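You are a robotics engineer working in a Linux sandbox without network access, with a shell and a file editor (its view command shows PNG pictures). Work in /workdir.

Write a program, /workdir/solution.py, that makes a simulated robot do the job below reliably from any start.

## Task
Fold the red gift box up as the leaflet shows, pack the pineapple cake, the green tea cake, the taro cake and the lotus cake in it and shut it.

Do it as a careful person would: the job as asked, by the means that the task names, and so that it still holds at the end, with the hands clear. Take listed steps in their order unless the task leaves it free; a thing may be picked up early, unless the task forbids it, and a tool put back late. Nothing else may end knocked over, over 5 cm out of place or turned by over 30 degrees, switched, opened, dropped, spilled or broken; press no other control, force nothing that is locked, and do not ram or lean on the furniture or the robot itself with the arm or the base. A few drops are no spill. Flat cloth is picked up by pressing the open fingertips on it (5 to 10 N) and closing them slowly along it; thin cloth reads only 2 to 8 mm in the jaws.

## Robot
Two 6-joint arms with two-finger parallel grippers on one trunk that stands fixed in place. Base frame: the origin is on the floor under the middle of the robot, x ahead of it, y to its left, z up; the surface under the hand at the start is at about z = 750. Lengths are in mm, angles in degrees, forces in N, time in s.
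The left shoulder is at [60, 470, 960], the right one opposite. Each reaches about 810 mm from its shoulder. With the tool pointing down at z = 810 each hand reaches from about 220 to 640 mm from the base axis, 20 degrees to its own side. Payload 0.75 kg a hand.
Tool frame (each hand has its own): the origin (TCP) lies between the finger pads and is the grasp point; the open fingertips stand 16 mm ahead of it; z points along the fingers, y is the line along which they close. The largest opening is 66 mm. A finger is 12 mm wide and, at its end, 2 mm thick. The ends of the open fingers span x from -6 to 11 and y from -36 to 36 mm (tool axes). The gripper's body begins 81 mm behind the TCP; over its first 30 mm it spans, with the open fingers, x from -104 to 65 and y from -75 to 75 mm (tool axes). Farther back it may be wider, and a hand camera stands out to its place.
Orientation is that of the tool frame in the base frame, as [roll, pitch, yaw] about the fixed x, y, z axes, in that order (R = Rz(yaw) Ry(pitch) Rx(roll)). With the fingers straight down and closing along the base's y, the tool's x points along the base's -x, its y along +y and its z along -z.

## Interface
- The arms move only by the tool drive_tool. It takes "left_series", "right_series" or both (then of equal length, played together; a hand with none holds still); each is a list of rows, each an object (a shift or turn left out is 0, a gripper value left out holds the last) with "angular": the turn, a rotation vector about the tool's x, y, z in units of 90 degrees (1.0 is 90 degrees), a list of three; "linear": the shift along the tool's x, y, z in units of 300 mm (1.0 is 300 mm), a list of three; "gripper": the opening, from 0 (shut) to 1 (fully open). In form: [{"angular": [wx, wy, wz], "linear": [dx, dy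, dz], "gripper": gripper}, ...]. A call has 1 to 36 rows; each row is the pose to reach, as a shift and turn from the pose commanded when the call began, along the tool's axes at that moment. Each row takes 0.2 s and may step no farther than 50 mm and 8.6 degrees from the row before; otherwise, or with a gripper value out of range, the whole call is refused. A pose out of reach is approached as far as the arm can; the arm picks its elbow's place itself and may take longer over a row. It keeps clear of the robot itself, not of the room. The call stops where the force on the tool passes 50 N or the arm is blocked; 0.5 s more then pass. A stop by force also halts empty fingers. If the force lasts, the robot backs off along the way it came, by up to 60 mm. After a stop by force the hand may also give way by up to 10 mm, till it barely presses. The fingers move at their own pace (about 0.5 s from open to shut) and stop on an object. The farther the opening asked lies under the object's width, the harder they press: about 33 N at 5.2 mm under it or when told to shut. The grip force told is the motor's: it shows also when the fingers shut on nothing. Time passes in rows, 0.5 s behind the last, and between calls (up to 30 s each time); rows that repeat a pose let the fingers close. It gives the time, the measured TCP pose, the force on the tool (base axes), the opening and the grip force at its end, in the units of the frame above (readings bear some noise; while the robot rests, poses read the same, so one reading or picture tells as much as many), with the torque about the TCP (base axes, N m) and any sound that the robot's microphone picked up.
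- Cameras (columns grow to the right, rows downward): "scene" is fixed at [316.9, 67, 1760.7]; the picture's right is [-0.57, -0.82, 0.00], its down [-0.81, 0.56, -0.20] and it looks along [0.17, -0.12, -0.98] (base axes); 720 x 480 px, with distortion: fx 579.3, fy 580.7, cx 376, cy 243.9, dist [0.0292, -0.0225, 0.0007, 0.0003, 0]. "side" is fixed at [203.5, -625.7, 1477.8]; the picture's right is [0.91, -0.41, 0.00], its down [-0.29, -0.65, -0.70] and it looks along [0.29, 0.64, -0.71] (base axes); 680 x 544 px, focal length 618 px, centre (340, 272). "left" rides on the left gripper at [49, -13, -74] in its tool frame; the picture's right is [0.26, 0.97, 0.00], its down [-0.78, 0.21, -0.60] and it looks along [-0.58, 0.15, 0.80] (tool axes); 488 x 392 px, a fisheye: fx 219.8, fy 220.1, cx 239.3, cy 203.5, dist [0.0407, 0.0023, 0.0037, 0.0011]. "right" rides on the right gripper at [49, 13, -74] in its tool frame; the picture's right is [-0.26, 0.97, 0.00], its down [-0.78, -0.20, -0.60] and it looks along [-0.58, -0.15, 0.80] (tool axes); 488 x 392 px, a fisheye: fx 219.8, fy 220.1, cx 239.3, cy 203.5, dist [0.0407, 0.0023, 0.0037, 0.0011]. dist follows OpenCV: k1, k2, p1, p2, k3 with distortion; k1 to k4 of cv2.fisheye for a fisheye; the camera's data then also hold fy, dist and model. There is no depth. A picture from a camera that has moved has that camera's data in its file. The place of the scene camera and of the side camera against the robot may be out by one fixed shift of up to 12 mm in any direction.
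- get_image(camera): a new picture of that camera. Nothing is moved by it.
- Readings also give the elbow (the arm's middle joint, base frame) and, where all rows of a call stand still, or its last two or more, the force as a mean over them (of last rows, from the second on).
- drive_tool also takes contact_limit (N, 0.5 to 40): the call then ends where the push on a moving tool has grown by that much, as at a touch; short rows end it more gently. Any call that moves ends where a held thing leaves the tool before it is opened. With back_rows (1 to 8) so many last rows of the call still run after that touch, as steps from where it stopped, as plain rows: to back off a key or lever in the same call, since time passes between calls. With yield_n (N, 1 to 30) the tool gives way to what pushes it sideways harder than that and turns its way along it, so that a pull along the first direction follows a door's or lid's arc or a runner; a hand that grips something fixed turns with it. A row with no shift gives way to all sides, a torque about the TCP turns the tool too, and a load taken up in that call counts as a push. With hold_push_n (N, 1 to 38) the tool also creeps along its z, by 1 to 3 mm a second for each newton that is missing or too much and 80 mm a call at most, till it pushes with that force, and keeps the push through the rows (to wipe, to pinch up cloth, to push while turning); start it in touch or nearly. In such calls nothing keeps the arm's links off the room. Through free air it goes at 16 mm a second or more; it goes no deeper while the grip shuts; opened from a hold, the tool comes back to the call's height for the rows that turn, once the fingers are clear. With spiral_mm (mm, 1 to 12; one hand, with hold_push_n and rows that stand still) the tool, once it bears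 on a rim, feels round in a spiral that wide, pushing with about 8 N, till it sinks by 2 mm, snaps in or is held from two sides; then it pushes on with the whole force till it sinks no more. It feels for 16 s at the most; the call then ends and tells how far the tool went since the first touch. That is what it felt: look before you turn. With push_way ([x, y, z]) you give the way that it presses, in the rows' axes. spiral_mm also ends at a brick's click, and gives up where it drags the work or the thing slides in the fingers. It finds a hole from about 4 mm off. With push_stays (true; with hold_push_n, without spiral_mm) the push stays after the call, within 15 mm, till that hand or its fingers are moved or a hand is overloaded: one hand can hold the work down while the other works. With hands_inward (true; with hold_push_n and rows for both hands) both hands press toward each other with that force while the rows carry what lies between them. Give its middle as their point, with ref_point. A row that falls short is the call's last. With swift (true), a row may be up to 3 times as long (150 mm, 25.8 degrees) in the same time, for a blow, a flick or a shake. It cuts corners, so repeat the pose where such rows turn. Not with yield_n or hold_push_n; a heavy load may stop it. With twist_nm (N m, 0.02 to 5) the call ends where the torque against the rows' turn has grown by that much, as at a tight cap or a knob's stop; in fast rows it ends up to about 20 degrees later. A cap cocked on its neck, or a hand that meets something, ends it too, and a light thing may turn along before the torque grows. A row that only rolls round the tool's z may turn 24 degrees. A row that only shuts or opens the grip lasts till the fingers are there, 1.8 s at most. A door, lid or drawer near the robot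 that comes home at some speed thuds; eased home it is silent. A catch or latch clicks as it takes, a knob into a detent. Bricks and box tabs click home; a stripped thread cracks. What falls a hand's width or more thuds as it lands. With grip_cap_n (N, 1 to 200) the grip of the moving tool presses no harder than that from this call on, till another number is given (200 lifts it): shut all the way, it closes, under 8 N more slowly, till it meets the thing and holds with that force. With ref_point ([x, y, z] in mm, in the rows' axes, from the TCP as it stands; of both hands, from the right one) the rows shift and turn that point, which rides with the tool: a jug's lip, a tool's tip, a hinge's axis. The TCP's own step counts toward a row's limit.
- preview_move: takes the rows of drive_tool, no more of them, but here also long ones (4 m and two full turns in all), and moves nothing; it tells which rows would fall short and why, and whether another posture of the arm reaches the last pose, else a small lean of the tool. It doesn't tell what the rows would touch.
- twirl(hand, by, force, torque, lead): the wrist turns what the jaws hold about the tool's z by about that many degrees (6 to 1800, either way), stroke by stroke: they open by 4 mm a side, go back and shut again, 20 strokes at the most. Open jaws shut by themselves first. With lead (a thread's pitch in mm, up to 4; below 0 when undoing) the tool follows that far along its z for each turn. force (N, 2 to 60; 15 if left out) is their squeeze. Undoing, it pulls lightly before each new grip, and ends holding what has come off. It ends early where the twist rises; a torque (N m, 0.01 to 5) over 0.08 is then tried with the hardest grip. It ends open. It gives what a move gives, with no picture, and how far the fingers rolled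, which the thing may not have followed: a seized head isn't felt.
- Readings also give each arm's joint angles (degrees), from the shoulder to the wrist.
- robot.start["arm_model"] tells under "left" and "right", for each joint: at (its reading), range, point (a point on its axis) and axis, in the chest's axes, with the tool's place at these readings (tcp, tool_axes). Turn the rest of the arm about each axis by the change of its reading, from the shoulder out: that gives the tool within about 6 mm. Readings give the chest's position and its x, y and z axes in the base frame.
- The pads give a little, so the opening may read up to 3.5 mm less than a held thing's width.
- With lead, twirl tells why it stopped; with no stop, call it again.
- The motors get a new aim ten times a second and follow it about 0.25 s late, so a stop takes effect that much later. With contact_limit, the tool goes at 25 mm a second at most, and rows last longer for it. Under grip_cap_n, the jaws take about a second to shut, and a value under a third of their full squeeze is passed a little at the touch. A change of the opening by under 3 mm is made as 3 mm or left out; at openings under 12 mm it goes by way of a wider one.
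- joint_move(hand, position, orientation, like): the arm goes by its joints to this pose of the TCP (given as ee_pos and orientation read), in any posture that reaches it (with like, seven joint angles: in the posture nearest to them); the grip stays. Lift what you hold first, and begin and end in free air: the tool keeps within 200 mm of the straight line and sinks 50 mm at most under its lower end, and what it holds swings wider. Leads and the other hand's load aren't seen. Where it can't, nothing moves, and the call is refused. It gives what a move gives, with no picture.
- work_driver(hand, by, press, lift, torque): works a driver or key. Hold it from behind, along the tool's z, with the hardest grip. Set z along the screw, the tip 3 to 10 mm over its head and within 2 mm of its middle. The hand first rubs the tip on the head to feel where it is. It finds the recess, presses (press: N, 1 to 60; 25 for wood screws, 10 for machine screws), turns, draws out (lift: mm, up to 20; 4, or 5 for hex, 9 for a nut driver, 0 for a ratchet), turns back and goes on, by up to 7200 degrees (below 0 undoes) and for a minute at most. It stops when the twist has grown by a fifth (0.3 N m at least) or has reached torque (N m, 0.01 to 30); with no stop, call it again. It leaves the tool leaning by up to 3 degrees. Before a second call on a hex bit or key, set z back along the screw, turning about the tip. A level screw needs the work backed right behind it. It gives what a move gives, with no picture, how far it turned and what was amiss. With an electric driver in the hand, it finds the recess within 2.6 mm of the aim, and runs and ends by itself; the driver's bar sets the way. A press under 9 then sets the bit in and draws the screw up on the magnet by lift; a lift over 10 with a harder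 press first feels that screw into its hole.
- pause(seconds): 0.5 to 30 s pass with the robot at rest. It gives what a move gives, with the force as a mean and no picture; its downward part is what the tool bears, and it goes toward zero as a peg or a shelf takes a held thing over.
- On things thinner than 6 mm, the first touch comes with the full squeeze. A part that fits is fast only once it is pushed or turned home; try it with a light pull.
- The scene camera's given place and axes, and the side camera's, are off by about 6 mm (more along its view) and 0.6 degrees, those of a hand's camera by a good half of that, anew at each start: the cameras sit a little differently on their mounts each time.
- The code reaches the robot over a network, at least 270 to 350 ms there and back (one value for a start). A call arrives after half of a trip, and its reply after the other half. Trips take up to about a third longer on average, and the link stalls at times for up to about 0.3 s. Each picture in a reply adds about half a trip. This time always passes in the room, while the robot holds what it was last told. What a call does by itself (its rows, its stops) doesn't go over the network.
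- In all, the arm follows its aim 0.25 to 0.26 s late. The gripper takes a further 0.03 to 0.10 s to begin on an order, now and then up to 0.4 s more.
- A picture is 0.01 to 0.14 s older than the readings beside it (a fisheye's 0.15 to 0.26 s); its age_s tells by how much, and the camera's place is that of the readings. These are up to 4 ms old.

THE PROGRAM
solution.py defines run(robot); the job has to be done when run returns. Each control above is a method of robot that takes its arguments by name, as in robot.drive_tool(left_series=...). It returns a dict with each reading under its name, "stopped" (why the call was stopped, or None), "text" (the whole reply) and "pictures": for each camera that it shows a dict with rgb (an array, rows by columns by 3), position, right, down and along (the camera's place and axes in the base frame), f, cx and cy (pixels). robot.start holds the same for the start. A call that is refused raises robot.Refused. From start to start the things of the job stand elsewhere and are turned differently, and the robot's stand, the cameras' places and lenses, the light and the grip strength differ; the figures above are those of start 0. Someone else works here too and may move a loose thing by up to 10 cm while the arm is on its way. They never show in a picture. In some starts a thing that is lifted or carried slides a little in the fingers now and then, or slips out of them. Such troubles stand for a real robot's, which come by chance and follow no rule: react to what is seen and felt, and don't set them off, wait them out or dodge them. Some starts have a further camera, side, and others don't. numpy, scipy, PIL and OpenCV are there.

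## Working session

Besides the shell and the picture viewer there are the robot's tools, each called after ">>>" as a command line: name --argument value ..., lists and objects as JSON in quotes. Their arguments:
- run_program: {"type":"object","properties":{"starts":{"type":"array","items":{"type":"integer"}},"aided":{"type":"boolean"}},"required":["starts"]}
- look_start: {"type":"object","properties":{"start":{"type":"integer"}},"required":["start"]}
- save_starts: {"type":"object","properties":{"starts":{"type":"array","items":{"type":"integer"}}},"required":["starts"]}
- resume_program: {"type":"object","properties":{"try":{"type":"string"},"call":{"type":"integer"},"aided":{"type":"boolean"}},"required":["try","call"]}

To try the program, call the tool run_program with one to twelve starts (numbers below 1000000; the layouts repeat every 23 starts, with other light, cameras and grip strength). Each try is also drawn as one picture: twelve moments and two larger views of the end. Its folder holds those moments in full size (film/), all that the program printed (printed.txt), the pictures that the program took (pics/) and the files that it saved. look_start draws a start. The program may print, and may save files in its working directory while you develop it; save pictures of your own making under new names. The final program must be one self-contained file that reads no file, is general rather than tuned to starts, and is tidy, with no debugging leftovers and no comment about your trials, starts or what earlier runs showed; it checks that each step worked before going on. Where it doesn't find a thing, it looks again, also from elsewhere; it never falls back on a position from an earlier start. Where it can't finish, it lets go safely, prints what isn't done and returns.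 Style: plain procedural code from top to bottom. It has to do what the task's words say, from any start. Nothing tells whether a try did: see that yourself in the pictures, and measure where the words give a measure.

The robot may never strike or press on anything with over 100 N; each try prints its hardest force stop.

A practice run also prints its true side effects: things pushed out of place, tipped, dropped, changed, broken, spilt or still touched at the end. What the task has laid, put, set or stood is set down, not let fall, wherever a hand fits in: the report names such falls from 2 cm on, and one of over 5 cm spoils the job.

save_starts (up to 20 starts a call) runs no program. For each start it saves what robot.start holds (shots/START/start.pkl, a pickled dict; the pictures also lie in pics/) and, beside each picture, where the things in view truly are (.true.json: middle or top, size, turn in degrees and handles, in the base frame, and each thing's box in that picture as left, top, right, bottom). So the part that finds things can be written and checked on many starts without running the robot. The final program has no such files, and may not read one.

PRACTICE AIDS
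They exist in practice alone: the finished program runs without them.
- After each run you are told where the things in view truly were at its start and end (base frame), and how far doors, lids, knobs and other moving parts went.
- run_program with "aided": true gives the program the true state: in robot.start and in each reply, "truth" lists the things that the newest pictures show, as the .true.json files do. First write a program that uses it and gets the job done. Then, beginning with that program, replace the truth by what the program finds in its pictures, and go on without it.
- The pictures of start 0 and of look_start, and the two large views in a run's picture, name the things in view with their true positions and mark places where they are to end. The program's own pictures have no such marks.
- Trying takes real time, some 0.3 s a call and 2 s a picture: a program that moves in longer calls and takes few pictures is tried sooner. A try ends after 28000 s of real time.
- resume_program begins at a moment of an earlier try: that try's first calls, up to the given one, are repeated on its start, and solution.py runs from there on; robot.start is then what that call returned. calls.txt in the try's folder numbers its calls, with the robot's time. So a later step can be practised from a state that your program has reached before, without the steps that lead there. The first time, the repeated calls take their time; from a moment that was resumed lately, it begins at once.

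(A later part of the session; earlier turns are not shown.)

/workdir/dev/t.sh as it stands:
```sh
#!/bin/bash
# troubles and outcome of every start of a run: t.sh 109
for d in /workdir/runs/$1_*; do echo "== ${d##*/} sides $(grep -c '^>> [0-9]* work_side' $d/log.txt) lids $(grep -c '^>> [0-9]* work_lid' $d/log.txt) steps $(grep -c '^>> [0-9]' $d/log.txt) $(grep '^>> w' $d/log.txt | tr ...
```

>>> run_program --starts '[5,1001,1002,1003,1004,1005]'

```text
start 5: the program ran to its end; ended at 575 s after 403 calls; force stops 0; side effects: cake lotus broken; picture: runs/116_start5/film.png
truly, at the start (base frame, mm): red gift box middle [327.0, 13.0, 754.0], turned -96.0 degrees; pineapple cake middle [473.0, 276.0, 763.0], turned 3.0 degrees; red gift box inside top [331.0, 13.0, 755.0], turned -96.0 degrees; green tea cake middle [386.0, 324.0, 763.0], turned -165.0 degrees; taro cake middle [287.0, -253.0, 763.0], turned 47.0 degrees; lotus cake middle [537.0, -143.0, 763.0], turned 50.0 degrees; red gift box right outer wall middle [316.0, -101.0, 754.0], turned to -0.0 degrees (shut 90.0, open 0.0); red gift box right wall top middle [313.0, -131.0, 754.0], turned to 0.0 degrees (shut 90.0, open 0.0); red gift box right back ear middle [395.0, -102.0, 754.0], turned to 0.0 degrees (shut 90.0, open 0.0); red gift box right inner wall middle [310.0, -160.0, 754.0], turned to 0.0 degrees (shut 90.0, open 0.0); red gift box right front ear middle [237.0, -87.0, 754.0], turned to -0.0 degrees (shut 90.0, open 0.0); red gift box back wall middle [407.0, 5.0, 754.0], turned to -0.0 degrees (shut 90.0, open 0.0); red gift box right lid wing middle [477.0, -98.0, 754.0], turned to 0.0 degrees (shut 90.0, open 0.0); red gift box front wall middle [247.0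, 21.0, 754.0], turned to 0.0 degrees (shut 90.0, open 0.0); red gift box lid middle [486.0, -2.0, 754.0], turned to -0.0 degrees (shut 90.0, open 0.0); red gift box left wall top middle [341.0, 157.0, 754.0], turned to 0.0 degrees (shut 90.0, open 0.0)
truly, at the end (base frame, mm): red gift box middle [327.0, 13.0, 754.0], turned -96.0 degrees; pineapple cake middle [473.0, 276.0, 763.0], turned 3.0 degrees; red gift box inside top [331.0, 13.0, 755.0], turned -96.0 degrees; green tea cake middle [386.0, 324.0, 763.0], turned -165.0 degrees; taro cake middle [338.0, -335.0, 763.0], turned 48.0 degrees; lotus cake middle [537.0, -142.0, 763.0], turned 51.0 degrees; red gift box left inner wall middle [344.0, 187.0, 754.0], turned to 0.0 degrees (shut 90.0, open 0.0); red gift box left wall top middle [341.0, 157.0, 754.0], turned to 0.0 degrees (shut 90.0, open 0.0); red gift box right inner wall middle [310.0, -160.0, 754.0], turned to 0.0 degrees (shut 90.0, open 0.0); red gift box left outer wall middle [338.0, 128.0, 754.0], turned to -0.0 degrees (shut 90.0, open 0.0); red gift box left back ear middle [416.0, 114.0, 754.0], turned to 0.0 degrees (shut 90.0, open 0.0); red gift box right wall top middle [313.0, -131.0, 754.0], turned to 0.0 degrees (shut 90.0, open 0.0); red gift box right back ear middle [395.0, -102.0, 754.0], turned to 0.0 degrees (shut 90.0, open 0.0); red gift box right lid wing middle [477.0, -98.0, 754.0], turned to 0.0 degrees (shut 90.0, open 0.0); red gift box left lid wing middle [496.0, 93.0, 754.0], turned to 0.0 degrees (shut 90.0, open 0.0); red gift box left front ear middle [259.0, 129.0, 754.0], turned to -0.0 degrees (shut 90.0, open 0.0)
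truly, parts that move: red gift box right outer wall turns from 90 (shut) to 0 (open) degrees: -0 at the start, -0 to -0 on the way, -0 at the end; red gift box right wall top turns from 90 (shut) to 0 (open) degrees: 0 at the start, 0 to 0 on the way, 0 at the end; red gift box right back ear turns from 90 (shut) to 0 (open) degrees: 0 at the start, 0 to 0 on the way, 0 at the end; red gift box right inner wall turns from 90 (shut) to 0 (open) degrees: 0 at the start, 0 to 0 on the way, 0 at the end; red gift box right front ear turns from 90 (shut) to 0 (open) degrees: -0 at the start, -0 to -0 on the way, -0 at the end; red gift box back wall turns from 90 (shut) to 0 (open) degrees: -0 at the start, -0 to -0 on the way, -0 at the end; red gift box right lid wing turns from 90 (shut) to 0 (open) degrees: 0 at the start, 0 to 0 on the way, 0 at the end; red gift box front wall turns from 90 (shut) to 0 (open) degrees: 0 at the start, 0 to 0 on the way, 0 at the end

start 1001: the program ran to its end; ended at 1487 s after 805 calls; force stops 0; side effects: none; picture: runs/116_start1001/film.png
truly, at the start (base frame, mm): red gift box middle [402.0, 71.0, 747.0], turned -165.0 degrees; pineapple cake middle [416.0, 259.0, 757.0], turned -19.0 degrees; red gift box inside top [403.0, 67.0, 749.0], turned -165.0 degrees; green tea cake middle [322.0, 255.0, 757.0], turned -136.0 degrees; taro cake middle [494.0, -397.0, 757.0], turned 37.0 degrees; lotus cake middle [283.0, -105.0, 757.0], turned 113.0 degrees; red gift box front wall middle [381.0, 149.0, 747.0], turned to 0.0 degrees (shut 90.0, open 0.0); red gift box right front ear middle [276.0, 119.0, 747.0], turned to -0.0 degrees (shut 90.0, open 0.0); red gift box right lid wing middle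 [351.0, -109.0, 747.0], turned to 0.0 degrees (shut 90.0, open 0.0); red gift box left front ear middle [485.0, 176.0, 747.0], turned to -0.0 degrees (shut 90.0, open 0.0); red gift box right back ear middle [318.0, -34.0, 747.0], turned to 0.0 degrees (shut 90.0, open 0.0); red gift box lid middle [444.0, -83.0, 747.0], turned to -0.0 degrees (shut 90.0, open 0.0); red gift box tuck flap middle [464.0, -155.0, 747.0], turned to -0.0 degrees (shut 90.0, open 0.0); red gift box right outer wall middle [291.0, 41.0, 747.0], turned to -0.0 degrees (shut 90.0, open 0.0); red gift box left outer wall middle [513.0, 102.0, 747.0], turned to -0.0 degrees (shut 90.0, open 0.0); red gift box back wall middle [423.0, -7.0, 747.0], turned to -0.0 degrees (shut 90.0, open 0.0)
truly, at the end (base frame, mm): red gift box right wall top middle [406.0, 115.0, 800.0], turned to 93.0 degrees (shut 90.0, open 0.0); red gift box left wall top middle [421.0, -55.0, 800.0], turned to 93.6 degrees (shut 90.0, open 0.0); red gift box right outer wall middle [406.0, 118.0, 774.0], turned to 89.5 degrees (shut 90.0, open 0.0); red gift box right lid wing middle [407.0, 107.0, 779.0], turned to 88.8 degrees (shut 90.0, open 0.0); red gift box right inner wall middle [407.0, 111.0, 774.0], turned to 86.2 degrees (shut 90.0, open 0.0); red gift box left outer wall middle [422.0, -58.0, 774.0], turned to 89.5 degrees (shut 90.0, open 0.0); red gift box left lid wing middle [420.0, -47.0, 779.0], turned to 88.8 degrees (shut 90.0, open 0.0); red gift box left inner wall middle [421.0, -51.0, 774.0], turned to 85.7 degrees (shut 90.0, open 0.0); red gift box lid middle [413.0, 30.0, 798.0], turned to 91.3 degrees (shut 90.0, open 0.0); red gift box front wall middle [468.0, 35.0, 773.0], turned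 to 89.3 degrees (shut 90.0, open 0.0); red gift box back wall middle [361.0, 25.0, 774.0], turned to 91.2 degrees (shut 90.0, open 0.0); leaflet middle [807.0, 16.0, 878.0], turned -91.0 degrees
truly, parts that move: red gift box front wall turns from 90 (shut) to 0 (open) degrees: 0 at the start, 0 to 157.2 on the way, 89.3 at the end; red gift box right front ear turns from 90 (shut) to 0 (open) degrees: -0 at the start, -64.1 to 155 on the way, 89.5 at the end; red gift box right lid wing turns from 90 (shut) to 0 (open) degrees: 0 at the start, -0.4 to 97 on the way, 88.8 at the end; red gift box left front ear turns from 90 (shut) to 0 (open) degrees: -0 at the start, -64.1 to 153.3 on the way, 89.5 at the end; red gift box right back ear turns from 90 (shut) to 0 (open) degrees: 0 at the start, -35.4 to 164.5 on the way, 89.5 at the end; red gift box lid turns from 90 (shut) to 0 (open) degrees: -0 at the start, -98.6 to 91.3 on the way, 91.3 at the end; red gift box tuck flap turns from 90 (shut) to 0 (open) degrees: -0 at the start, -0.6 to 116.4 on the way, 88.2 at the end; red gift box right outer wall turns from 90 (shut) to 0 (open) degrees: -0 at the start, -0 to 90.5 on the way, 89.5 at the end

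start 1002: the program ran to its end; ended at 1687 s after 841 calls; force stops 0; side effects: none; picture: runs/116_start1002/film.png
truly, at the start (base frame, mm): red gift box middle [399.0, -41.0, 743.0], turned 28.0 degrees; pineapple cake middle [561.0, 215.0, 753.0], turned -177.0 degrees; red gift box inside top [397.0, -38.0, 745.0], turned 28.0 degrees; green tea cake middle [367.0, 319.0, 753.0], turned -52.0 degrees; taro cake middle [366.0, -259.0, 753.0], turned -147.0 degrees; lotus cake middle [503.0, -405.0, 753.0], turned -41.0 degrees; red gift box right lid wing middle [410.0, 146.0, 743.0], turned to 0.0 degrees (shut 90.0, open 0.0); red gift box left front ear middle [340.0, -161.0, 743.0], turned to -0.0 degrees (shut 90.0, open 0.0); red gift box lid middle [326.0, 100.0, 743.0], turned to -0.0 degrees (shut 90.0, open 0.0); red gift box tuck flap middle [291.0, 167.0, 743.0], turned to -0.0 degrees (shut 90.0, open 0.0); red gift box right back ear middle [459.0, 79.0, 743.0], turned to 0.0 degrees (shut 90.0, open 0.0); red gift box back wall middle [362.0, 30.0, 743.0], turned to -0.0 degrees (shut 90.0, open 0.0); red gift box front wall middle [436.0, -112.0, 743.0], turned to 0.0 degrees (shut 90.0, open 0.0); red gift box left outer wall middle [297.0, -94.0, 743.0], turned to -0.0 degrees (shut 90.0, open 0.0); red gift box left wall top middle [271.0, -108.0, 743.0], turned to 0.0 degrees (shut 90.0, open 0.0); red gift box left inner wall middle [245.0, -122.0, 743.0], turned to 0.0 degrees (shut 90.0, open 0.0)
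truly, at the end (base frame, mm): red gift box right wall top middle [423.0, 112.0, 796.0], turned to 93.5 degrees (shut 90.0, open 0.0); red gift box left wall top middle [422.0, -59.0, 796.0], turned to 93.6 degrees (shut 90.0, open 0.0); red gift box right outer wall middle [423.0, 115.0, 770.0], turned to 89.5 degrees (shut 90.0, open 0.0); red gift box right lid wing middle [423.0, 104.0, 775.0], turned to 88.8 degrees (shut 90.0, open 0.0); red gift box right inner wall middle [423.0, 108.0, 770.0], turned to 85.7 degrees (shut 90.0, open 0.0); red gift box left outer wall middle [422.0, -62.0, 770.0], turned to 89.5 degrees (shut 90.0, open 0.0); red gift box left lid wing middle [422.0, -51.0, 775.0], turned to 88.8 degrees (shut 90.0, open 0.0); red gift box left inner wall middle [422.0, -55.0, 770.0], turned to 85.6 degrees (shut 90.0, open 0.0); red gift box lid middle [422.0, 26.0, 794.0], turned to 91.5 degrees (shut 90.0, open 0.0); red gift box back wall middle [369.0, 27.0, 770.0], turned to 91.0 degrees (shut 90.0, open 0.0); red gift box front wall middle [477.0, 26.0, 769.0], turned to 89.3 degrees (shut 90.0, open 0.0); leaflet middle [793.0, -58.0, 874.0], turned -79.0 degrees
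truly, parts that move: red gift box right lid wing turns from 90 (shut) to 0 (open) degrees: 0 at the start, 0 to 91.7 on the way, 88.8 at the end; red gift box left front ear turns from 90 (shut) to 0 (open) degrees: -0 at the start, -61.3 to 153.9 on the way, 89.5 at the end; red gift box lid turns from 90 (shut) to 0 (open) degrees: -0 at the start, -102.1 to 91.5 on the way, 91.5 at the end; red gift box tuck flap turns from 90 (shut) to 0 (open) degrees: -0 at the start, -1.4 to 112.1 on the way, 88 at the end; red gift box right back ear turns from 90 (shut) to 0 (open) degrees: 0 at the start, -68.3 to 164.8 on the way, 89.5 at the end; red gift box back wall turns from 90 (shut) to 0 (open) degrees: -0 at the start, -0 to 159.1 on the way, 91 at the end; red gift box front wall turns from 90 (shut) to 0 (open) degrees: 0 at the start, 0 to 156.3 on the way, 89.3 at the end; red gift box left outer wall turns from 90 (shut) to 0 (open) degrees: -0 at the start, -0 to 90.5 on the way, 89.5 at the end

start 1003: the program ran to its end; ended at 1172 s after 587 calls; force stops 0; side effects: none; picture: runs/116_start1003/film.png
truly, at the start (base frame, mm): red gift box middle [379.0, -52.0, 752.0], turned -49.0 degrees; pineapple cake middle [355.0, 192.0, 761.0], turned 87.0 degrees; red gift box inside top [382.0, -49.0, 753.0], turned -49.0 degrees; green tea cake middle [555.0, 318.0, 761.0], turned -67.0 degrees; taro cake middle [440.0, -352.0, 761.0], turned -4.0 degrees; lotus cake middle [358.0, -408.0, 761.0], turned 105.0 degrees; red gift box right front ear middle [390.0, -185.0, 752.0], turned to -0.0 degrees (shut 90.0, open 0.0); red gift box front wall middle [318.0, -104.0, 752.0], turned to 0.0 degrees (shut 90.0, open 0.0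); red gift box right outer wall middle [454.0, -139.0, 752.0], turned to -0.0 degrees (shut 90.0, open 0.0); red gift box right wall top middle [474.0, -162.0, 752.0], turned to 0.0 degrees (shut 90.0, open 0.0); red gift box right inner wall middle [493.0, -184.0, 752.0], turned to 0.0 degrees (shut 90.0, open 0.0); red gift box right back ear middle [510.0, -82.0, 752.0], turned to 0.0 degrees (shut 90.0, open 0.0); red gift box left inner wall middle [266.0, 81.0, 752.0], turned to 0.0 degrees (shut 90.0, open 0.0); red gift box left wall top middle [285.0, 59.0, 752.0], turned to 0.0 degrees (shut 90.0, open 0.0); red gift box left front ear middle [249.0, -21.0, 752.0], turned to -0.0 degrees (shut 90.0, open 0.0); red gift box left outer wall middle [305.0, 36.0, 752.0], turned to -0.0 degrees (shut 90.0, open 0.0)
truly, at the end (base frame, mm): red gift box middle [401.0, 1.0, 752.0], turned 91.0 degrees; pineapple cake middle [338.0, 339.0, 761.0], turned 87.0 degrees; red gift box inside top [397.0, 1.0, 753.0], turned 91.0 degrees; green tea cake middle [555.0, 318.0, 761.0], turned -67.0 degrees; taro cake middle [440.0, -352.0, 761.0], turned -4.0 degrees; lotus cake middle [358.0, -408.0, 761.0], turned 105.0 degrees; red gift box right inner wall middle [398.0, 140.0, 817.0], turned to 36.3 degrees (shut 90.0, open 0.0); red gift box right wall top middle [398.0, 131.0, 790.0], turned to -3.9 degrees (shut 90.0, open 0.0); red gift box left inner wall middle [405.0, -173.0, 752.0], turned to 0.0 degrees (shut 90.0, open 0.0); red gift box left wall top middle [404.0, -144.0, 752.0], turned to 0.0 degrees (shut 90.0, open 0.0); red gift box left lid wing middle [285.0, -98.0, 825.0], turned to 0.9 degrees (shut 90.0, open 0.0); red gift box right lid wing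 middle [281.0, 94.0, 825.0], turned to 0.9 degrees (shut 90.0, open 0.0); red gift box right outer wall middle [398.0, 109.0, 770.0], turned to 42.8 degrees (shut 90.0, open 0.0); red gift box left front ear middle [443.0, -94.0, 781.0], turned to 61.8 degrees (shut 90.0, open 0.0); red gift box left back ear middle [360.0, -99.0, 781.0], turned to 54.6 degrees (shut 90.0, open 0.0); red gift box right front ear middle [437.0, 92.0, 782.0], turned to 77.3 degrees (shut 90.0, open 0.0)
truly, parts that move: red gift box right front ear turns from 90 (shut) to 0 (open) degrees: -0 at the start, -40.6 to 151.5 on the way, 77.3 at the end; red gift box front wall turns from 90 (shut) to 0 (open) degrees: 0 at the start, 0 to 150.8 on the way, 75.7 at the end; red gift box right outer wall turns from 90 (shut) to 0 (open) degrees: -0 at the start, -0 to 93.5 on the way, 42.8 at the end; red gift box right wall top turns from 90 (shut) to 0 (open) degrees: 0 at the start, -13 to 61 on the way, -3.9 at the end; red gift box right inner wall turns from 90 (shut) to 0 (open) degrees: 0 at the start, 0 to 124.1 on the way, 36.3 at the end; red gift box right back ear turns from 90 (shut) to 0 (open) degrees: 0 at the start, -71.1 to 168.1 on the way, 87.4 at the end; red gift box left inner wall turns from 90 (shut) to 0 (open) degrees: 0 at the start, 0 to 0.1 on the way, 0 at the end; red gift box left wall top turns from 90 (shut) to 0 (open) degrees: 0 at the start, 0 to 0.2 on the way, 0 at the end

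start 1004: the program ran to its end; ended at 369 s after 191 calls; force stops 0; side effects: none; picture: runs/116_start1004/film.png
truly, at the start (base frame, mm): red gift box middle [284.0, -51.0, 746.0], turned -125.0 degrees; pineapple cake middle [546.0, 19.0, 755.0], turned 162.0 degrees; red gift box inside top [287.0, -54.0, 747.0], turned -125.0 degrees; green tea cake middle [319.0, 355.0, 755.0], turned -17.0 degrees; taro cake middle [531.0, -360.0, 755.0], turned 35.0 degrees; lotus cake middle [359.0, -400.0, 755.0], turned 155.0 degrees; red gift box left outer wall middle [351.0, 42.0, 746.0], turned to -0.0 degrees (shut 90.0, open 0.0); red gift box left wall top middle [368.0, 67.0, 746.0], turned to 0.0 degrees (shut 90.0, open 0.0); red gift box left inner wall middle [385.0, 91.0, 746.0], turned to 0.0 degrees (shut 90.0, open 0.0); red gift box left back ear middle [411.0, -9.0, 746.0], turned to 0.0 degrees (shut 90.0, open 0.0); red gift box left front ear middle [282.0, 83.0, 746.0], turned to -0.0 degrees (shut 90.0, open 0.0); red gift box back wall middle [350.0, -98.0, 746.0], turned to -0.0 degrees (shut 90.0, open 0.0); red gift box front wall middle [219.0, -5.0, 746.0], turned to 0.0 degrees (shut 90.0, open 0.0); red gift box right lid wing middle [359.0, -223.0, 746.0], turned to 0.0 degrees (shut 90.0, open 0.0); red gift box left lid wing middle [471.0, -66.0, 746.0], turned to 0.0 degrees (shut 90.0, open 0.0); red gift box tuck flap middle [475.0, -187.0, 746.0], turned to -0.0 degrees (shut 90.0, open 0.0)
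truly, at the end (base frame, mm): red gift box middle [361.0, 19.0, 746.0], turned -178.0 degrees; pineapple cake middle [461.0, 297.0, 755.0], turned -169.0 degrees; red gift box inside top [362.0, 15.0, 748.0], turned -178.0 degrees; green tea cake middle [319.0, 355.0, 755.0], turned -17.0 degrees; taro cake middle [531.0, -360.0, 755.0], turned 35.0 degrees; lotus cake middle [359.0, -400.0, 755.0], turned 155.0 degrees; red gift box tuck flap middle [371.0, -215.0, 746.0], turned to 0.0 degrees (shut 90.0, open 0.0); red gift box lid middle [368.0, -140.0, 746.0], turned to -0.0 degrees (shut 90.0, open 0.0); red gift box left lid wing middle [464.0, -137.0, 746.0], turned to 0.0 degrees (shut 90.0, open 0.0); red gift box right lid wing middle [272.0, -145.0, 746.0], turned to 0.0 degrees (shut 90.0, open 0.0); red gift box left front ear middle [466.0, 103.0, 746.0], turned to 0.0 degrees (shut 90.0, open 0.0); red gift box front wall middle [358.0, 99.0, 746.0], turned to 0.0 degrees (shut 90.0, open 0.0); leaflet middle [721.0, -157.0, 877.0], turned -85.0 degrees
truly, parts that move: red gift box left outer wall turns from 90 (shut) to 0 (open) degrees: -0 at the start, -0 to -0 on the way, 0 at the end; red gift box left wall top turns from 90 (shut) to 0 (open) degrees: 0 at the start, -0.1 to 0 on the way, -0.1 at the end; red gift box left inner wall turns from 90 (shut) to 0 (open) degrees: 0 at the start, 0 to 0.1 on the way, 0.1 at the end; red gift box left back ear turns from 90 (shut) to 0 (open) degrees: 0 at the start, 0 to 0 on the way, 0 at the end; red gift box left front ear turns from 90 (shut) to 0 (open) degrees: -0 at the start, -0 to -0 on the way, 0 at the end; red gift box back wall turns from 90 (shut) to 0 (open) degrees: -0 at the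 start, -0 to 0.2 on the way, 0 at the end; red gift box front wall turns from 90 (shut) to 0 (open) degrees: 0 at the start, 0 to 0.5 on the way, 0 at the end; red gift box right lid wing turns from 90 (shut) to 0 (open) degrees: 0 at the start, 0 to 0 on the way, 0 at the end

start 1005: the program ran to its end; ended at 1271 s after 668 calls; force stops 0; side effects: cake pineapple broken; picture: runs/116_start1005/film.png
truly, at the start (base frame, mm): red gift box middle [389.0, 74.0, 755.0], turned -69.0 degrees; pineapple cake middle [522.0, 362.0, 764.0], turned -121.0 degrees; red gift box inside top [393.0, 75.0, 756.0], turned -69.0 degrees; green tea cake middle [572.0, 295.0, 764.0], turned 176.0 degrees; taro cake middle [611.0, -94.0, 764.0], turned 42.0 degrees; lotus cake middle [655.0, -180.0, 764.0], turned 140.0 degrees; red gift box left back ear middle [424.0, 203.0, 755.0], turned to 0.0 degrees (shut 90.0, open 0.0); red gift box left wall top middle [337.0, 209.0, 755.0], turned to 0.0 degrees (shut 90.0, open 0.0); red gift box left outer wall middle [347.0, 181.0, 755.0], turned to -0.0 degrees (shut 90.0, open 0.0); red gift box left inner wall middle [326.0, 236.0, 755.0], turned to 0.0 degrees (shut 90.0, open 0.0); red gift box left lid wing middle [504.0, 221.0, 755.0], turned to 0.0 degrees (shut 90.0, open 0.0); red gift box back wall middle [464.0, 103.0, 755.0], turned to -0.0 degrees (shut 90.0, open 0.0); red gift box lid middle [538.0, 131.0, 755.0], turned to -0.0 degrees (shut 90.0, open 0.0); red gift box left front ear middle [276.0, 146.0, 755.0], turned to -0.0 degrees (shut 90.0, open 0.0); red gift box tuck flap middle [608.0, 159.0, 755.0], turned to -0.0 degrees (shut 90.0, open 0.0); red gift box front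 wall middle [314.0, 45.0, 755.0], turned to 0.0 degrees (shut 90.0, open 0.0)
truly, at the end (base frame, mm): red gift box middle [397.0, 0.0, 755.0], turned 88.0 degrees; pineapple cake middle [523.0, 358.0, 764.0], turned -121.0 degrees; red gift box inside top [393.0, 0.0, 756.0], turned 88.0 degrees; green tea cake middle [340.0, 402.0, 764.0], turned 175.0 degrees; taro cake middle [413.0, -30.0, 767.0], turned 88.0 degrees; lotus cake middle [371.0, -29.0, 767.0], turned 88.0 degrees; red gift box right lid wing middle [305.0, 98.0, 843.0], turned to 1.1 degrees (shut 90.0, open 0.0); red gift box left lid wing middle [299.0, -94.0, 843.0], turned to -1.0 degrees (shut 90.0, open 0.0); red gift box right wall top middle [399.0, 85.0, 808.0], turned to 93.1 degrees (shut 90.0, open 0.0); red gift box left wall top middle [394.0, -86.0, 808.0], turned to 92.9 degrees (shut 90.0, open 0.0); red gift box right outer wall middle [399.0, 88.0, 782.0], turned to 89.5 degrees (shut 90.0, open 0.0); red gift box left outer wall middle [394.0, -89.0, 782.0], turned to 89.5 degrees (shut 90.0, open 0.0); red gift box right front ear middle [430.0, 84.0, 780.0], turned to 89.5 degrees (shut 90.0, open 0.0); red gift box right inner wall middle [399.0, 81.0, 782.0], turned to 86.1 degrees (shut 90.0, open 0.0); red gift box right back ear middle [368.0, 86.0, 780.0], turned to 89.5 degrees (shut 90.0, open 0.0)
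truly, parts that move: red gift box left back ear turns from 90 (shut) to 0 (open) degrees: 0 at the start, -34.3 to 159.9 on the way, 89.5 at the end; red gift box left wall top turns from 90 (shut) to 0 (open) degrees: 0 at the start, -2.9 to 96.3 on the way, 92.9 at the end; red gift box left outer wall turns from 90 (shut) to 0 (open) degrees: -0 at the start, -1 to 90.5 on the way, 89.5 at the end; red gift box left inner wall turns from 90 (shut) to 0 (open) degrees: 0 at the start, 0 to 113.4 on the way, 86.3 at the end; red gift box left lid wing turns from 90 (shut) to 0 (open) degrees: 0 at the start, -1.1 to 1.2 on the way, -1 at the end; red gift box back wall turns from 90 (shut) to 0 (open) degrees: -0 at the start, -0 to 155.9 on the way, 89.2 at the end; red gift box lid turns from 90 (shut) to 0 (open) degrees: -0 at the start, -91 to 34.7 on the way, -48.2 at the end; red gift box left front ear turns from 90 (shut) to 0 (open) degrees: -0 at the start, -41.5 to 152.8 on the way, 89.4 at the end
```

```bash
cd /workdir/dev && ./t.sh 116
```

```text
== 116_start1001 sides 7 lids 1 steps 41  w 19.8 w 18.2
TROUBLE the lotus cake doesn't stay in its place ['park:1399', 'pick:1378']
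TROUBLE the pineapple cake isn't in the fingers ['park:1399', 'pick:1387']
TROUBLE the side wall isn't in the fingers ['work_side:1707', 'roll_side:1099']
The box is folded, packed and shut.
== 116_start1002 sides 8 lids 1 steps 43  w 8.3 w 8.6 w 8.3 w 8.3
TROUBLE stopped in row 1 (right hand): the held thing left the tool ['pack:1426', 'pick:1385']
TROUBLE stopped in row 1 (left hand): the held thing left the tool ['pack:1426', 'pick:1385']
The box is folded, packed and shut.
== 116_start1003 sides 9 lids 0 steps 33  w 9.0
TROUBLE the side wall isn't in the fingers ['work_side:1707', 'roll_side:1099']
TROUBLE the side wall isn't in the fingers ['work_side:1707', 'roll_side:1099']
TROUBLE the side wall isn't in the fingers ['work_side:1707', 'roll_side:1099']
TROUBLE the side wall isn't in the fingers ['work_side:1707', 'roll_side:1099']
TROUBLE the side wall isn't in the fingers ['work_side:1707', 'roll_side:1099']
TROUBLE a side wall doesn't click in ['fold_side:1724']
Not done: roll the left side wall in; roll the right side wa
== 116_start1004 sides 0 lids 0 steps 12 
TROUBLE the front wall doesn't stay up ['raise_walls:1649']
Not done: raise the front and back walls; turn the left ears
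== 116_start1005 sides 6 lids 0 steps 38  w 18.1 w 19.2
TROUBLE stopped in row 4 (right hand): the force on the tool changed by as much as was asked ['push_blank:870']
   ! 499 heard: crack
TROUBLE the pineapple cake isn't in the fingers ['pack:1426', 'pick:1387']
TROUBLE the pineapple cake isn't in the fingers ['pack:1426', 'pick:1387']
TROUBLE the pineapple cake isn't in the fingers ['pack:1426', 'pick:1387']
TROUBLE the pineapple cake isn't in the fingers ['pack:1426', 'pick:1387']
TROUBLE the pineapple cake isn't packed ['pack_cakes:1737']
Not done: pack the cakes; shut the lid.
== 116_start5 sides 0 lids 0 steps 12 
   ! 80 heard: crack
TROUBLE the lotus cake isn't in the fingers ['park:1399', 'pick:1387']
TROUBLE the lotus cake doesn't stay in its place ['park:1399', 'pick:1378']
TROUBLE the lotus cake doesn't stay in its place ['park:1399', 'pick:1378']
TROUBLE the lotus cake isn't in the fingers ['park:1399', 'pick:1387']
TROUBLE the lotus cake doesn't stay in its place ['park:1399', 'pick:1378']
TROUBLE the lotus cake doesn't stay in its place ['park:1399', 'pick:1378']
TROUBLE the lotus cake doesn't stay in its place ['park:1399', 'pick:1378']
TROUBLE the lotus cake doesn't stay in its place ['park:1399', 'pick:1378']
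TROUBLE the lotus cake isn't in the fingers ['park:1399', 'pick:1387']
TROUBLE the cakes can't be moved out of the way ['clear_bench:1595']
Not done: find the cakes and make room; bring the flat box t
```

```bash
cd /workdir/runs; grep -B4 -A2 crack 116_start5/log.txt 116_start1005/log.txt -h | cut -c1-150; sed -n 68,90p 116_start5/calls.txt | tr '\n' ';'; echo; sed -n 488,508p 116_start1005/calls.txt | tr '\n' ';'; echo; grep -B3 -A1 "TROUBLE" 116_start1002/log.txt | cut -c1-150
```

```text
>> 54 park taro
  near taro [ 289.5 -254. ]
>> 67 park lotus
  near lotus [ 537.8 -142.4]
   ! 80 heard: crack
   ! 80 stopped in row 2 (right hand): the held thing left the tool; the commanded pose is now the measured one
TROUBLE the lotus cake isn't in the fingers ['park:1399', 'pick:1387']
--
look 0.74 (1s) box [398.4   2.9 753.1] 88.8 moved [-0.  -0.3 -0. ] back=89 bear+=90 bear-=90 fear+=90 fear-=90 front=92 inner+=90 inner-=90 lid=-47 ou
#24 look:  | box None
>> 490 pack pineapple
  near pineapple [518.8 366.7]
   ! 499 heard: crack
   ! 499 stopped in row 2 (left hand): the held thing left the tool; the commanded pose is now the measured one
TROUBLE the pineapple cake isn't in the fingers ['pack:1426', 'pick:1387']
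68 130.9 s drive_tool;69 131.2 s get_image;70 133.3 s drive_tool;71 134.7 s drive_tool;72 136.7 s drive_tool;73 137.9 s drive_tool;74 139.1 s drive_tool;75 140.5 s drive_tool;76 141.8 s drive_tool;77 143.0 s drive_tool;78 144.4 s drive_tool;79 145.8 s drive_tool;80 147.7 s drive_tool;81 148.7 s drive_tool;82 150.1 s drive_tool;83 151.3 s drive_tool;84 152.7 s drive_tool;85 154.6 s drive_tool;86 154.9 s get_image;87 155.4 s get_image;88 155.8 s get_image;89 156.3 s get_image;90 158.2 s pause;
488 1020.0 s get_image;489 1020.5 s get_image;490 1021.0 s get_image;491 1026.0 s drive_tool;492 1028.6 s drive_tool;493 1029.0 s get_image;494 1031.2 s drive_tool;495 1032.5 s drive_tool;496 1034.6 s drive_tool;497 1035.9 s drive_tool;498 1037.1 s drive_tool;499 1038.7 s drive_tool;500 1039.7 s drive_tool;501 1041.2 s drive_tool;502 1042.5 s drive_tool;503 1043.7 s drive_tool;504 1045.1 s drive_tool;505 1046.4 s drive_tool;506 1047.7 s drive_tool;507 1049.6 s drive_tool;508 1050.0 s get_image;
>> 542 pack lotus
  near lotus [ 497.4 -407.2]
   ! 556 stopped in row 1 (right hand): the held thing left the tool; the commanded pose is now the measured one
TROUBLE stopped in row 1 (right hand): the held thing left the tool; the commanded pose is now the measured one ['pack:1426', 'pick:1385', 'move:380',
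#21 trouble:  | box None
--
>> 675 pack pineapple
  near pineapple [338.9 442.5]
   ! 686 stopped in row 1 (left hand): the held thing left the tool; the commanded pose is now the measured one
TROUBLE stopped in row 1 (left hand): the held thing left the tool; the commanded pose is now the measured one ['pack:1426', 'pick:1385', 'move:380', 
#26 trouble:  | box None
```

```bash
cd /workdir/dev && cat s.py
```

```text
# ---------------------------------------------------------------- folding

def other(hand):
    return HANDS[hand == "left"]


def go(hand, T, grip=None):
    """Swing the hand through the air to a pose."""
    send({hand: swing(hand, joints_for(hand, T), grip)})


def touching(hand, point, tilt, box=None):
    """The fingertips at a point in the box's frame, with the hand leaning to its own side."""
    T = leaning(hand, apply(STATE["box"] if box is None else box, point), tilt)
    if T is None:
        raise Trouble("the box is out of reach")
    return T


def hold(hand, u, v, tilt=25):
    """Press the card onto the table with the shut fingertips."""
    T = touching(hand, [u, v, CARD + 1.5], tilt)
    go(hand, shift(0, 0, 80) @ T, 0)
    send({hand: route(hand, [shift(0, 0, 10) @ T]) + route(hand, [T], 25) + route(hand, [T], force=-23 * UP)})


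def let_go(hand, height=80):
    send({hand: route(hand, [ARM[hand]["aim"]]) + route(hand, [shift(0, 0, height) @ ARM[hand]["aim"]])})


def step_back(hand):
    if ARM[hand]["aim"][2, 3] < STATE["box"][2, 3] + 80:
        let_go(hand)
    send({hand: swing(hand, HOME, 66)})


def crease(name, along=0.0):
    """Frame on the table under a crease of the flat blank, with x toward the flap's free edge."""
    _, axis, sense, at, _ = PANELS[name]
    return STATE["box"] @ (level(at, along, 0, np.pi * (sense > 0)) if axis else level(along, at, 0, sense * np.pi / 2))


def beside(frame, x, z, tilt, grip=0):
    """The hand, leaning away from a crease by tilt, with the inner edge of its lower fingertip at x, z."""
    T = frame @ shift(x, 0, z) @ turn(1, np.radians(tilt)) @ shift(-grip / 2, 0, 0)
    return T @ pose(axes(-UP, [0, -np.sign(frame[0, 1]), 0]), np.zeros(3))


def pry(hand, frame, length, angle):
    """Lift a flap that lies flat: a fingertip presses on its cut edge and carries that round the crease.

    The other hand, which holds the box down, leans against that push."""
    out, push, holder = frame[:3, 0], 9 + 200 / length, other(hand)
    go(hand, beside(frame, length + 3, 60, 14, 66), 66)
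    move(hand, beside(frame, length + 3, 8, 14, 66))
    settle(hand)
    move(hand, beside(frame, length + 3, -1.5, 14, 66), speed=20, force=-3 * UP)
    stops = [(length + 3 * (1 - t), -1.5, -t * push * out - 3 * UP) for t in (0.5, 1)]
    stops += [(length - 2 * t, 4.5 * t - 1.5, -push * out - 2 * UP) for t in np.linspace(0.1, 1, 7)]
    for a in np.radians(angle) * np.array([0.1, 0.2, 0.33, 0.46, 0.6, 0.74, 0.88, 1, 1]):
        c, s = np.cos(a), np.sin(a)
        stops.append((length * c, length * s, -(push - 1) * (c * out + s * UP) + 200 / length * (c * UP - s * out)))
    stops += [((length + gap) * c, (length + gap) * s, 0 * UP) for gap in (7, 15)]
    send({hand: [(command_for(hand, beside(frame, x, z, 14, 66), force), 66) for x, z, force in stops],
          holder: [(command_for(holder, ARM[holder]["aim"], -0.75 * (force @ out) * out - 24 * UP), 0) for _, _, force in stops]})


def push_over(frame, angle, length=53, tilt=30):
    """Where the shut fingertips keep a flap at an angle: under its edge at first, then on its face."""
    a, t = np.radians(angle), np.radians(tilt)
    under = np.clip((90 - tilt - angle) / 20, 0, 1)
    x, z = np.array([np.cos(a), np.sin(a)]) * (length - 9 * (1 - under)) + 3 * np.array([np.sin(a), -0.6 * np.cos(a)])
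    return beside(frame, x - 9 * under * np.sin(t) + 3 * under, z + CARD / 2 - 9 * under * np.cos(t), tilt)


def pinching(name, point, way, **folds):
    """The fingertips on either face of a panel at a point of it, having come from its edge along way."""
    T = STATE["box"] @ panel_frames({**STATE["folds"], **folds})[name] @ shift(*point, CARD / 2)
    z = T[:3, :2] @ way
    x = np.cross(T[:3, 2], z)
    return pose(axes(z, -x * np.sign(x[0])), T[:3, 3])


def press_back_wall(hand, angle):
    """Work the back wall up and over to an angle, with the lid as its lever."""
    def at(back, slope):
        return pinching("lid", (0, 183), (0, -1), back=back, lid=slope - back)

    back = STATE["folds"]["back"]
    slope = back + STATE["folds"]["lid"]
    T = at(back, max(slope, 38))
    go(hand, shift(0, 0, 60) @ T @ shift(0, 0, -125), 66)
    move(hand, T @ shift(0, 0, -110), T)
    move(hand, grip=0)
    path = [(back, max(slope, 38))] + [step for step in ((45, 55), (70, 55), (120, 48), (170, 62)) if back < step[0]]
    angles = np.linspace(back, angle, 2 + int((angle - back) / 8))
    rows = []
    for a in angles:
        push = np.interp(a, [0, 60, 140, 170], [2, 7, 8, 13]) * (np.cos(np.radians(a)) * UP - np.sin(np.radians(a)) * STATE["box"][:3, 1])
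        rows.append((command_for(hand, at(a, np.interp(a, *zip(*path))), push), 0))
    send({hand: rows + rows[-1:]})
    move(hand, *[at(a, np.interp(a, [90, 170], [40, 62])) for a in np.linspace(angle, 90, 8)])
    move(hand, grip=66)
    move(hand, ARM[hand]["aim"] @ shift(0, 0, -110))


def press_front_wall(hand, angle):
    """Push the front wall, which is off the table already, up and over to an angle."""
    frame = crease("front", 28 * np.sign(STATE["box"][0, 0]))
    start = STATE["folds"]["front"] - 3
    T = push_over(frame, start)
    go(hand, shift(*(20 * frame[:3, 0] + 60 * UP)) @ T, 0)
    move(hand, shift(*(15 * frame[:3, 0])) @ T)
    rows = []
    for a in np.linspace(start, angle, 2 + int((angle - start) / 8)):
        push = np.interp(a, [30, 140, 170], [2, 4, 9]) * (np.cos(np.radians(a)) * UP - np.sin(np.radians(a)) * frame[:3, 0])
        rows.append((command_for(hand, push_over(frame, a), push), 0))
    send({hand: rows + rows[-1:]})
    move(hand, *[push_over(frame, a) for a in np.linspace(angle, 70, 8)])
    let_go(hand)


def turn_box(goal):
    """Take the box by its front wall, drawing that upright, and slide it round on the table to a pose."""
    start = STATE["box"] @ shift(0, -34 * np.cos(np.radians(STATE["folds"]["front"])), 0)
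    angle = untwist(inv(start) @ goal)[5]
    path = [shift(*(t * (goal - start)[:3, 3])) @ start @ turn(2, t * angle) for t in np.linspace(0, 1, 13)]
    choices = []
    for hand, u, slant, flip in itertools.product(HANDS, (0, -30, 30), (0, -0.25, 0.25, -0.5, 0.5), (1, -1)):
        grasp = pose(axes([slant, 0.035, -1], [flip, 0, 0]), [u, -54.7, 21.5])
        if all(reachable(hand, T @ grasp @ shift(0, 0, z)) for T in path for z in (3, -70)):
            wrist = max(abs(joints_for(hand, T @ grasp)[5]) for T in path)
            choices.append((abs(u) / 60 + abs(slant) + wrist, hand, grasp))
    if not choices:
        raise Trouble("the box can't be turned from here")
    hand, grasp = min(choices, key=FIRST)[1:]
    go(hand, start @ grasp @ shift(0, 0, -70), 36)
    move(hand, start @ grasp)
    move(hand, grip=0)
    slide_box(hand, grasp, path)
    release(hand)


def fold_ear(hand, name):
    """Sweep an ear of a standing wall inward with the fingertips, far enough that it stays square."""
    s, end = -PANELS[name][2], 1 if name[0] == "b" else -1
    toward = -STATE["box"][0, :3]

    def at(angle, radius=38):
        F = panel_frames({**STATE["folds"], name: angle})[name]
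        p = apply(F, [s * (85 + radius), end * 69, -np.interp(angle, [0, 90], [8, 4])])
        lean = [-s * np.interp(angle, [30, 130], [0.8, 0.5]), end * np.interp(angle, [70, 150], [0, 0.35]), -1]
        return tool([p[0], p[1], 14], lean, toward), STATE["box"][:3, :3] @ F[:3, 2]

    start = STATE["folds"][name] - 25
    go(hand, at(start, 65)[0] @ shift(0, 0, -90), 0)
    move(hand, at(start, 65)[0], at(start)[0])
    rows = []
    for angle in np.linspace(start, 152, 24):
        T, push = at(angle)
        rows.append((command_for(hand, T, 2 * push), 0))
    send({hand: rows})
    move(hand, at(140)[0], at(120)[0], at(100)[0], shift(0, 0, 70) @ at(90)[0])
    STATE["folds"][name] = 88


def rolling(hand, n, keys):
    """Commands that lead the inner fingertip over the inner wall. Keys: fold angles, place on it, tilt, opening and forces."""
    s = -PANELS["outer" + n][2]
    frame = crease("outer" + n, 20)
    rows = []
    for A, B in zip(keys, keys[1:]):
        for outer, top, inner, radius, off, tilt, grip, push, drag in np.linspace(A, B, 7)[1:]:
            F = panel_frames({**FLAT, "outer" + n: outer, "top" + n: top, "inner" + n: inner})["inner" + n]
            x, _, z = apply(inv(frame) @ STATE["box"] @ F, [s * (148 + radius), 0, -off])
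            rows.append((command_for(hand, beside(frame, x, z, tilt, -grip), (STATE["box"] @ F)[:3, :3] @ [s * drag, 0, push]), grip))
    return rows


def raise_side(hand, n):
    """Get the shut fingertips well under a side's lifted end, and push the side up against the ears."""
    frame = crease("outer" + n, 20)
    go(hand, beside(frame, 125, 80, 45), 0)
    move(hand, beside(frame, 125, 18, 45))
    keys = 2 * [[STATE["folds"][name + n] for name in ("outer", "top", "inner")] + [45, 6, 45, 0, 0, 0]]
    keys += [[8, 6, 44, 26, 2, 45, 0, 2, 0], [45, 10, 46, 24, 2, 35, 0, 2, 0], [92, 12, 55, 28, 2, 20, 0, 2, 0],
             [92, 15, 70, 32, 2, 20, 0, 2, 0], [40, 8, 30, 32, 8, 35, 0, 0, 0]]
    send({hand: rolling(hand, n, keys)})
    move(hand, ARM[hand]["aim"] @ shift(0, 0, -50))


def lift_side(hand, n):
    """Take a side whose inner wall stands steeply by that wall, and draw it up against the ears."""
    def at(*angles):
        return pinching("inner" + n, (176 * SIDE[hand], 20), (-SIDE[hand], 0), **dict(zip(names, angles)))

    names = [name + n for name in ("outer", "top", "inner")]
    outer, top, inner = (STATE["folds"][name] for name in names)
    start = np.array([outer, top, max(inner, 46 - outer - top)])
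    go(hand, shift(0, 0, 40) @ at(*start) @ shift(0, 0, -50), 50)
    move(hand, at(*start) @ shift(0, 0, -40), at(*start))
    move(hand, grip=0)
    move(hand, *[at(*angles) for angles in np.linspace(start, (92, 0, 0), 10)], speed=60, force=2 * UP)
    move(hand, at(70, 0, 15), at(46, 0, 28), speed=60)
    release(hand, 50)


def roll_side(hand, n, squaring=()):
    """One finger rolls a side's inner wall over the ears while the other scoops its outer wall upright; then they squeeze.

    The other hand's commands for squaring the walls are played once the outer wall is steep enough to guide the ears."""
    outer = STATE["folds"]["outer" + n]
    go(hand, beside(crease("outer" + n, 20), 135, 80, 45), 44)
    rows = rolling(hand, n, [
        [outer, 0, 90 - outer, 45, 65, 45, 44, 0, 0], [outer, 0, 90 - outer, 20, 35, 45, 44, 0, 0],
        [outer, 0, 90 - outer, 20, 2, 45, 44, 0, 0], [75, 5, 55, 12, 2, 52, 52, 2, 0], [88, 12, 62, 22, 2, 52, 50, 2, 1],
        [90, 15, 80, 32, 2, 30, 42, 2, 1], [90, 20, 110, 40, 1, 10, 40, 2, 0], [90, 40, 120, 40, 0, 5, 24, 2, 2],
        [90, 55, 120, 40, 0, 0, 12, 0, 2]])
    send({hand: rows[:13]})
    if squaring:
        send({hand: 6 * rows[12:13] + rows[13:15], other(hand): squaring})
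    send({hand: rows[14:]})
    move(hand, grip=0)
    if not 7 < STATE["reply"][hand + "_grip_width"] < 24:
        raise Trouble("the side wall isn't in the fingers")
    STATE["folds"].update({name + n: 90 for name in ("outer", "top", "inner", "fear", "bear")})


def tip_side(hand, n, grasp, angle, press):
    """Tip the jaws that squeeze a side wall: inward they draw its inner wall down, outward they lift it."""
    corner, a = crease("outer" + n) @ shift(0, 0, 54), np.radians(angle)
    T = corner @ turn(1, -a) @ shift(-22 * np.sin(a), 0, 0) @ inv(corner) @ STATE["box"] @ grasp
    if reachable(hand, T):
        move(hand, T, speed=25, force=-press * UP)


def way_round(hand, grasp, press):
    """Poses by which the hand can slide the box round till the other hand reaches a pose on it."""
    start, side, path = STATE["box"], SIDE[hand], []
    for angle in np.radians(range(0, 170, 8)):
        T = shift(min(1, angle) * (max(365, STATE["bench"][0, 3] - 30) - start[0, 3]), 0, 0) @ start @ turn(2, -side * angle)
        aside = next((y for y in range(0, 200, 5) if reachable(hand, shift(3, side * (y - 3), 3) @ T @ grasp)), 200)
        path.append(shift(0, side * aside, 0) @ T)
        if reachable(other(hand), shift(12, 12 * side, -6) @ path[-1] @ press):
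            return path
    raise Trouble("the side wall can't be turned to the other hand")


def slide_box(hand, grasp, path):
    move(hand, *[shift(0, 0, 1) @ T @ grasp for T in path], speed=90)
    settle(hand, 2)
    STATE["box"] = path[-1]


def press_fold(hand, n, grasp):
    """Turn the squeezed side wall toward the other arm, which lays its fingers on the wall's top and presses it home."""
    press = pose(axes([-0.79 * SIDE[hand], 0.43, -0.43], -UP), [82 * SIDE[hand], -37, 67]) @ shift(0, 0, 10)
    presser, path = other(hand), way_round(hand, grasp, press)
    slide_box(hand, grasp, path)
    tip_side(hand, n, grasp, 13, 6)
    T = STATE["box"] @ press
    aside = shift(0, 60 * SIDE[presser], 10) @ T @ shift(0, 0, -25)
    go(presser, aside, 0)
    move(presser, shift(0, 0, 10) @ T)
    settle(presser)
    for squeeze, push in ((14, 15), (10, 28), (6, 38), (14, 38), (4, 38)):
        if not STATE["heard"]:
            move(presser, T, speed=25, force=-push * UP)
            move(hand, force=-6 * UP, grip_cap_n=squeeze)
    if STATE["heard"]:
        move(hand, grip=24)
        move(presser, force=-30 * UP)
    move(presser, T)
    move(presser, shift(0, 0, 10) @ T, aside)
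    send({presser: swing(presser, HOME, 66)})
    tip_side(hand, n, grasp, 0, 0)
    move(hand, grip=0, grip_cap_n=16)
    slide_box(hand, grasp, path[::-1])


def latch_side(hand, n):
    """Rock the squeezed side wall till its tabs stand over their slots and click in; where that fails, press them in."""
    grasp = inv(STATE["box"]) @ ARM[hand]["aim"]
    grasp[::2, 3] = 85 * SIDE[hand], (tip_pose(hand) - STATE["box"])[2, 3]
    for angle, press in ((8, 10), (-3, 0), (8, 14), (14, 15), (19, 16), (23, 16)):
        if not STATE["heard"]:
            tip_side(hand, n, grasp, angle, press)
    if STATE["heard"]:
        move(hand, grip=40)
    tip_side(hand, n, grasp, 0, 0)
    if not STATE["heard"]:
        step_back(other(hand))
        press_fold(hand, n, grasp)
    if not STATE["heard"]:
        hold(other(hand), -38 * SIDE[hand], -18, 20)
    release(hand, 60)
    step_back(other(hand))


def press_tops():
    """Lay the fingers across the tops of both side walls and press them home."""
    poses = {hand: tool([80 * s, 0, 63], [-0.87 * s, 0, -0.5], -UP) @ shift(0, 0, 14) for hand, s in SIDE.items()}
    send({hand: swing(hand, joints_for(hand, shift(0, 0, 30) @ T), 0) for hand, T in poses.items()})
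    send({hand: route(hand, [T], 30) + route(hand, [T], force=-15 * UP) + 3 * route(hand, [T], force=-31 * UP)[-1:] for hand, T in poses.items()})
    send({hand: route(hand, [T]) + route(hand, [shift(0, 0, 40) @ T]) for hand, T in poses.items()})


def bring(goal):
    """Take the finished tray between the fingertips of both hands, and slide it to a pose."""
    def rows(hand, box, u, z, push):
        return route(hand, [touching(hand, [u * SIDE[hand], 0, z], 40, box)], 60, force=-push * SIDE[hand] * box[:3, 0])

    start = STATE["box"]
    send({hand: swing(hand, joints_for(hand, touching(hand, [125 * SIDE[hand], 0, 60], 40)), 0) for hand in HANDS})
    for stop in ((start, 100, 25, 0), (start, 90, 25, 0), (start, 90, 25, 4), (blend(start, goal, 0.5), 90, 25, 4), (goal, 90, 25, 4),
                 (goal, 92, 25, 0), (goal, 125, 45, 0)):
        send({hand: rows(hand, *stop) for hand in HANDS})
    STATE["box"] = goal


def hold_ears(hand, n):
    """Hold the box with a fingertip on the slope of each ear; gives the commands that draw the ears' walls upright."""
    def at(share, angle):
        goal = {"front": angle + 1, "back": angle - 1, "fear" + n: 84, "bear" + n: 84}
        frames = panel_frames({name: now + share * (goal.get(name, now) - now) for name, now in STATE["folds"].items()})
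        a, b = (apply(frames[ear + n], [122 * SIDE[hand], v, CARD / 2]) for ear, v in (("fear", -96), ("bear", 96)))
        T = tool((a + b) / 2, np.cross(b - a, [1, 0, -0.18 * SIDE[hand]]), np.cross(UP, b - a) * SIDE[hand])
        return T, min(np.linalg.norm(b - a) - 4, 66)

    STATE["folds"].update({ear + n: min(STATE["folds"][ear + n] - 2, 81) for ear in ("fear", "bear")})
    T, grip = at(0, 90)
    go(hand, shift(0, 0, 50) @ T, grip)
    move(hand, shift(0, 0, 6) @ T)
    settle(hand)
    move(hand, T, speed=20, force=-8 * UP)
    stops = [at(share, 97) for share in np.r_[np.linspace(0, 1, 9), 1, 1]] + [at(1, 93)]
    STATE["folds"].update(front=87, back=87)
    return [(command_for(hand, T, -13 * UP), grip) for T, grip in stops]


def release(hand, grip=30):
    move(hand, grip=grip)
    move(hand, ARM[hand]["aim"] @ shift(0, 0, -65), grip_cap_n=200)
```

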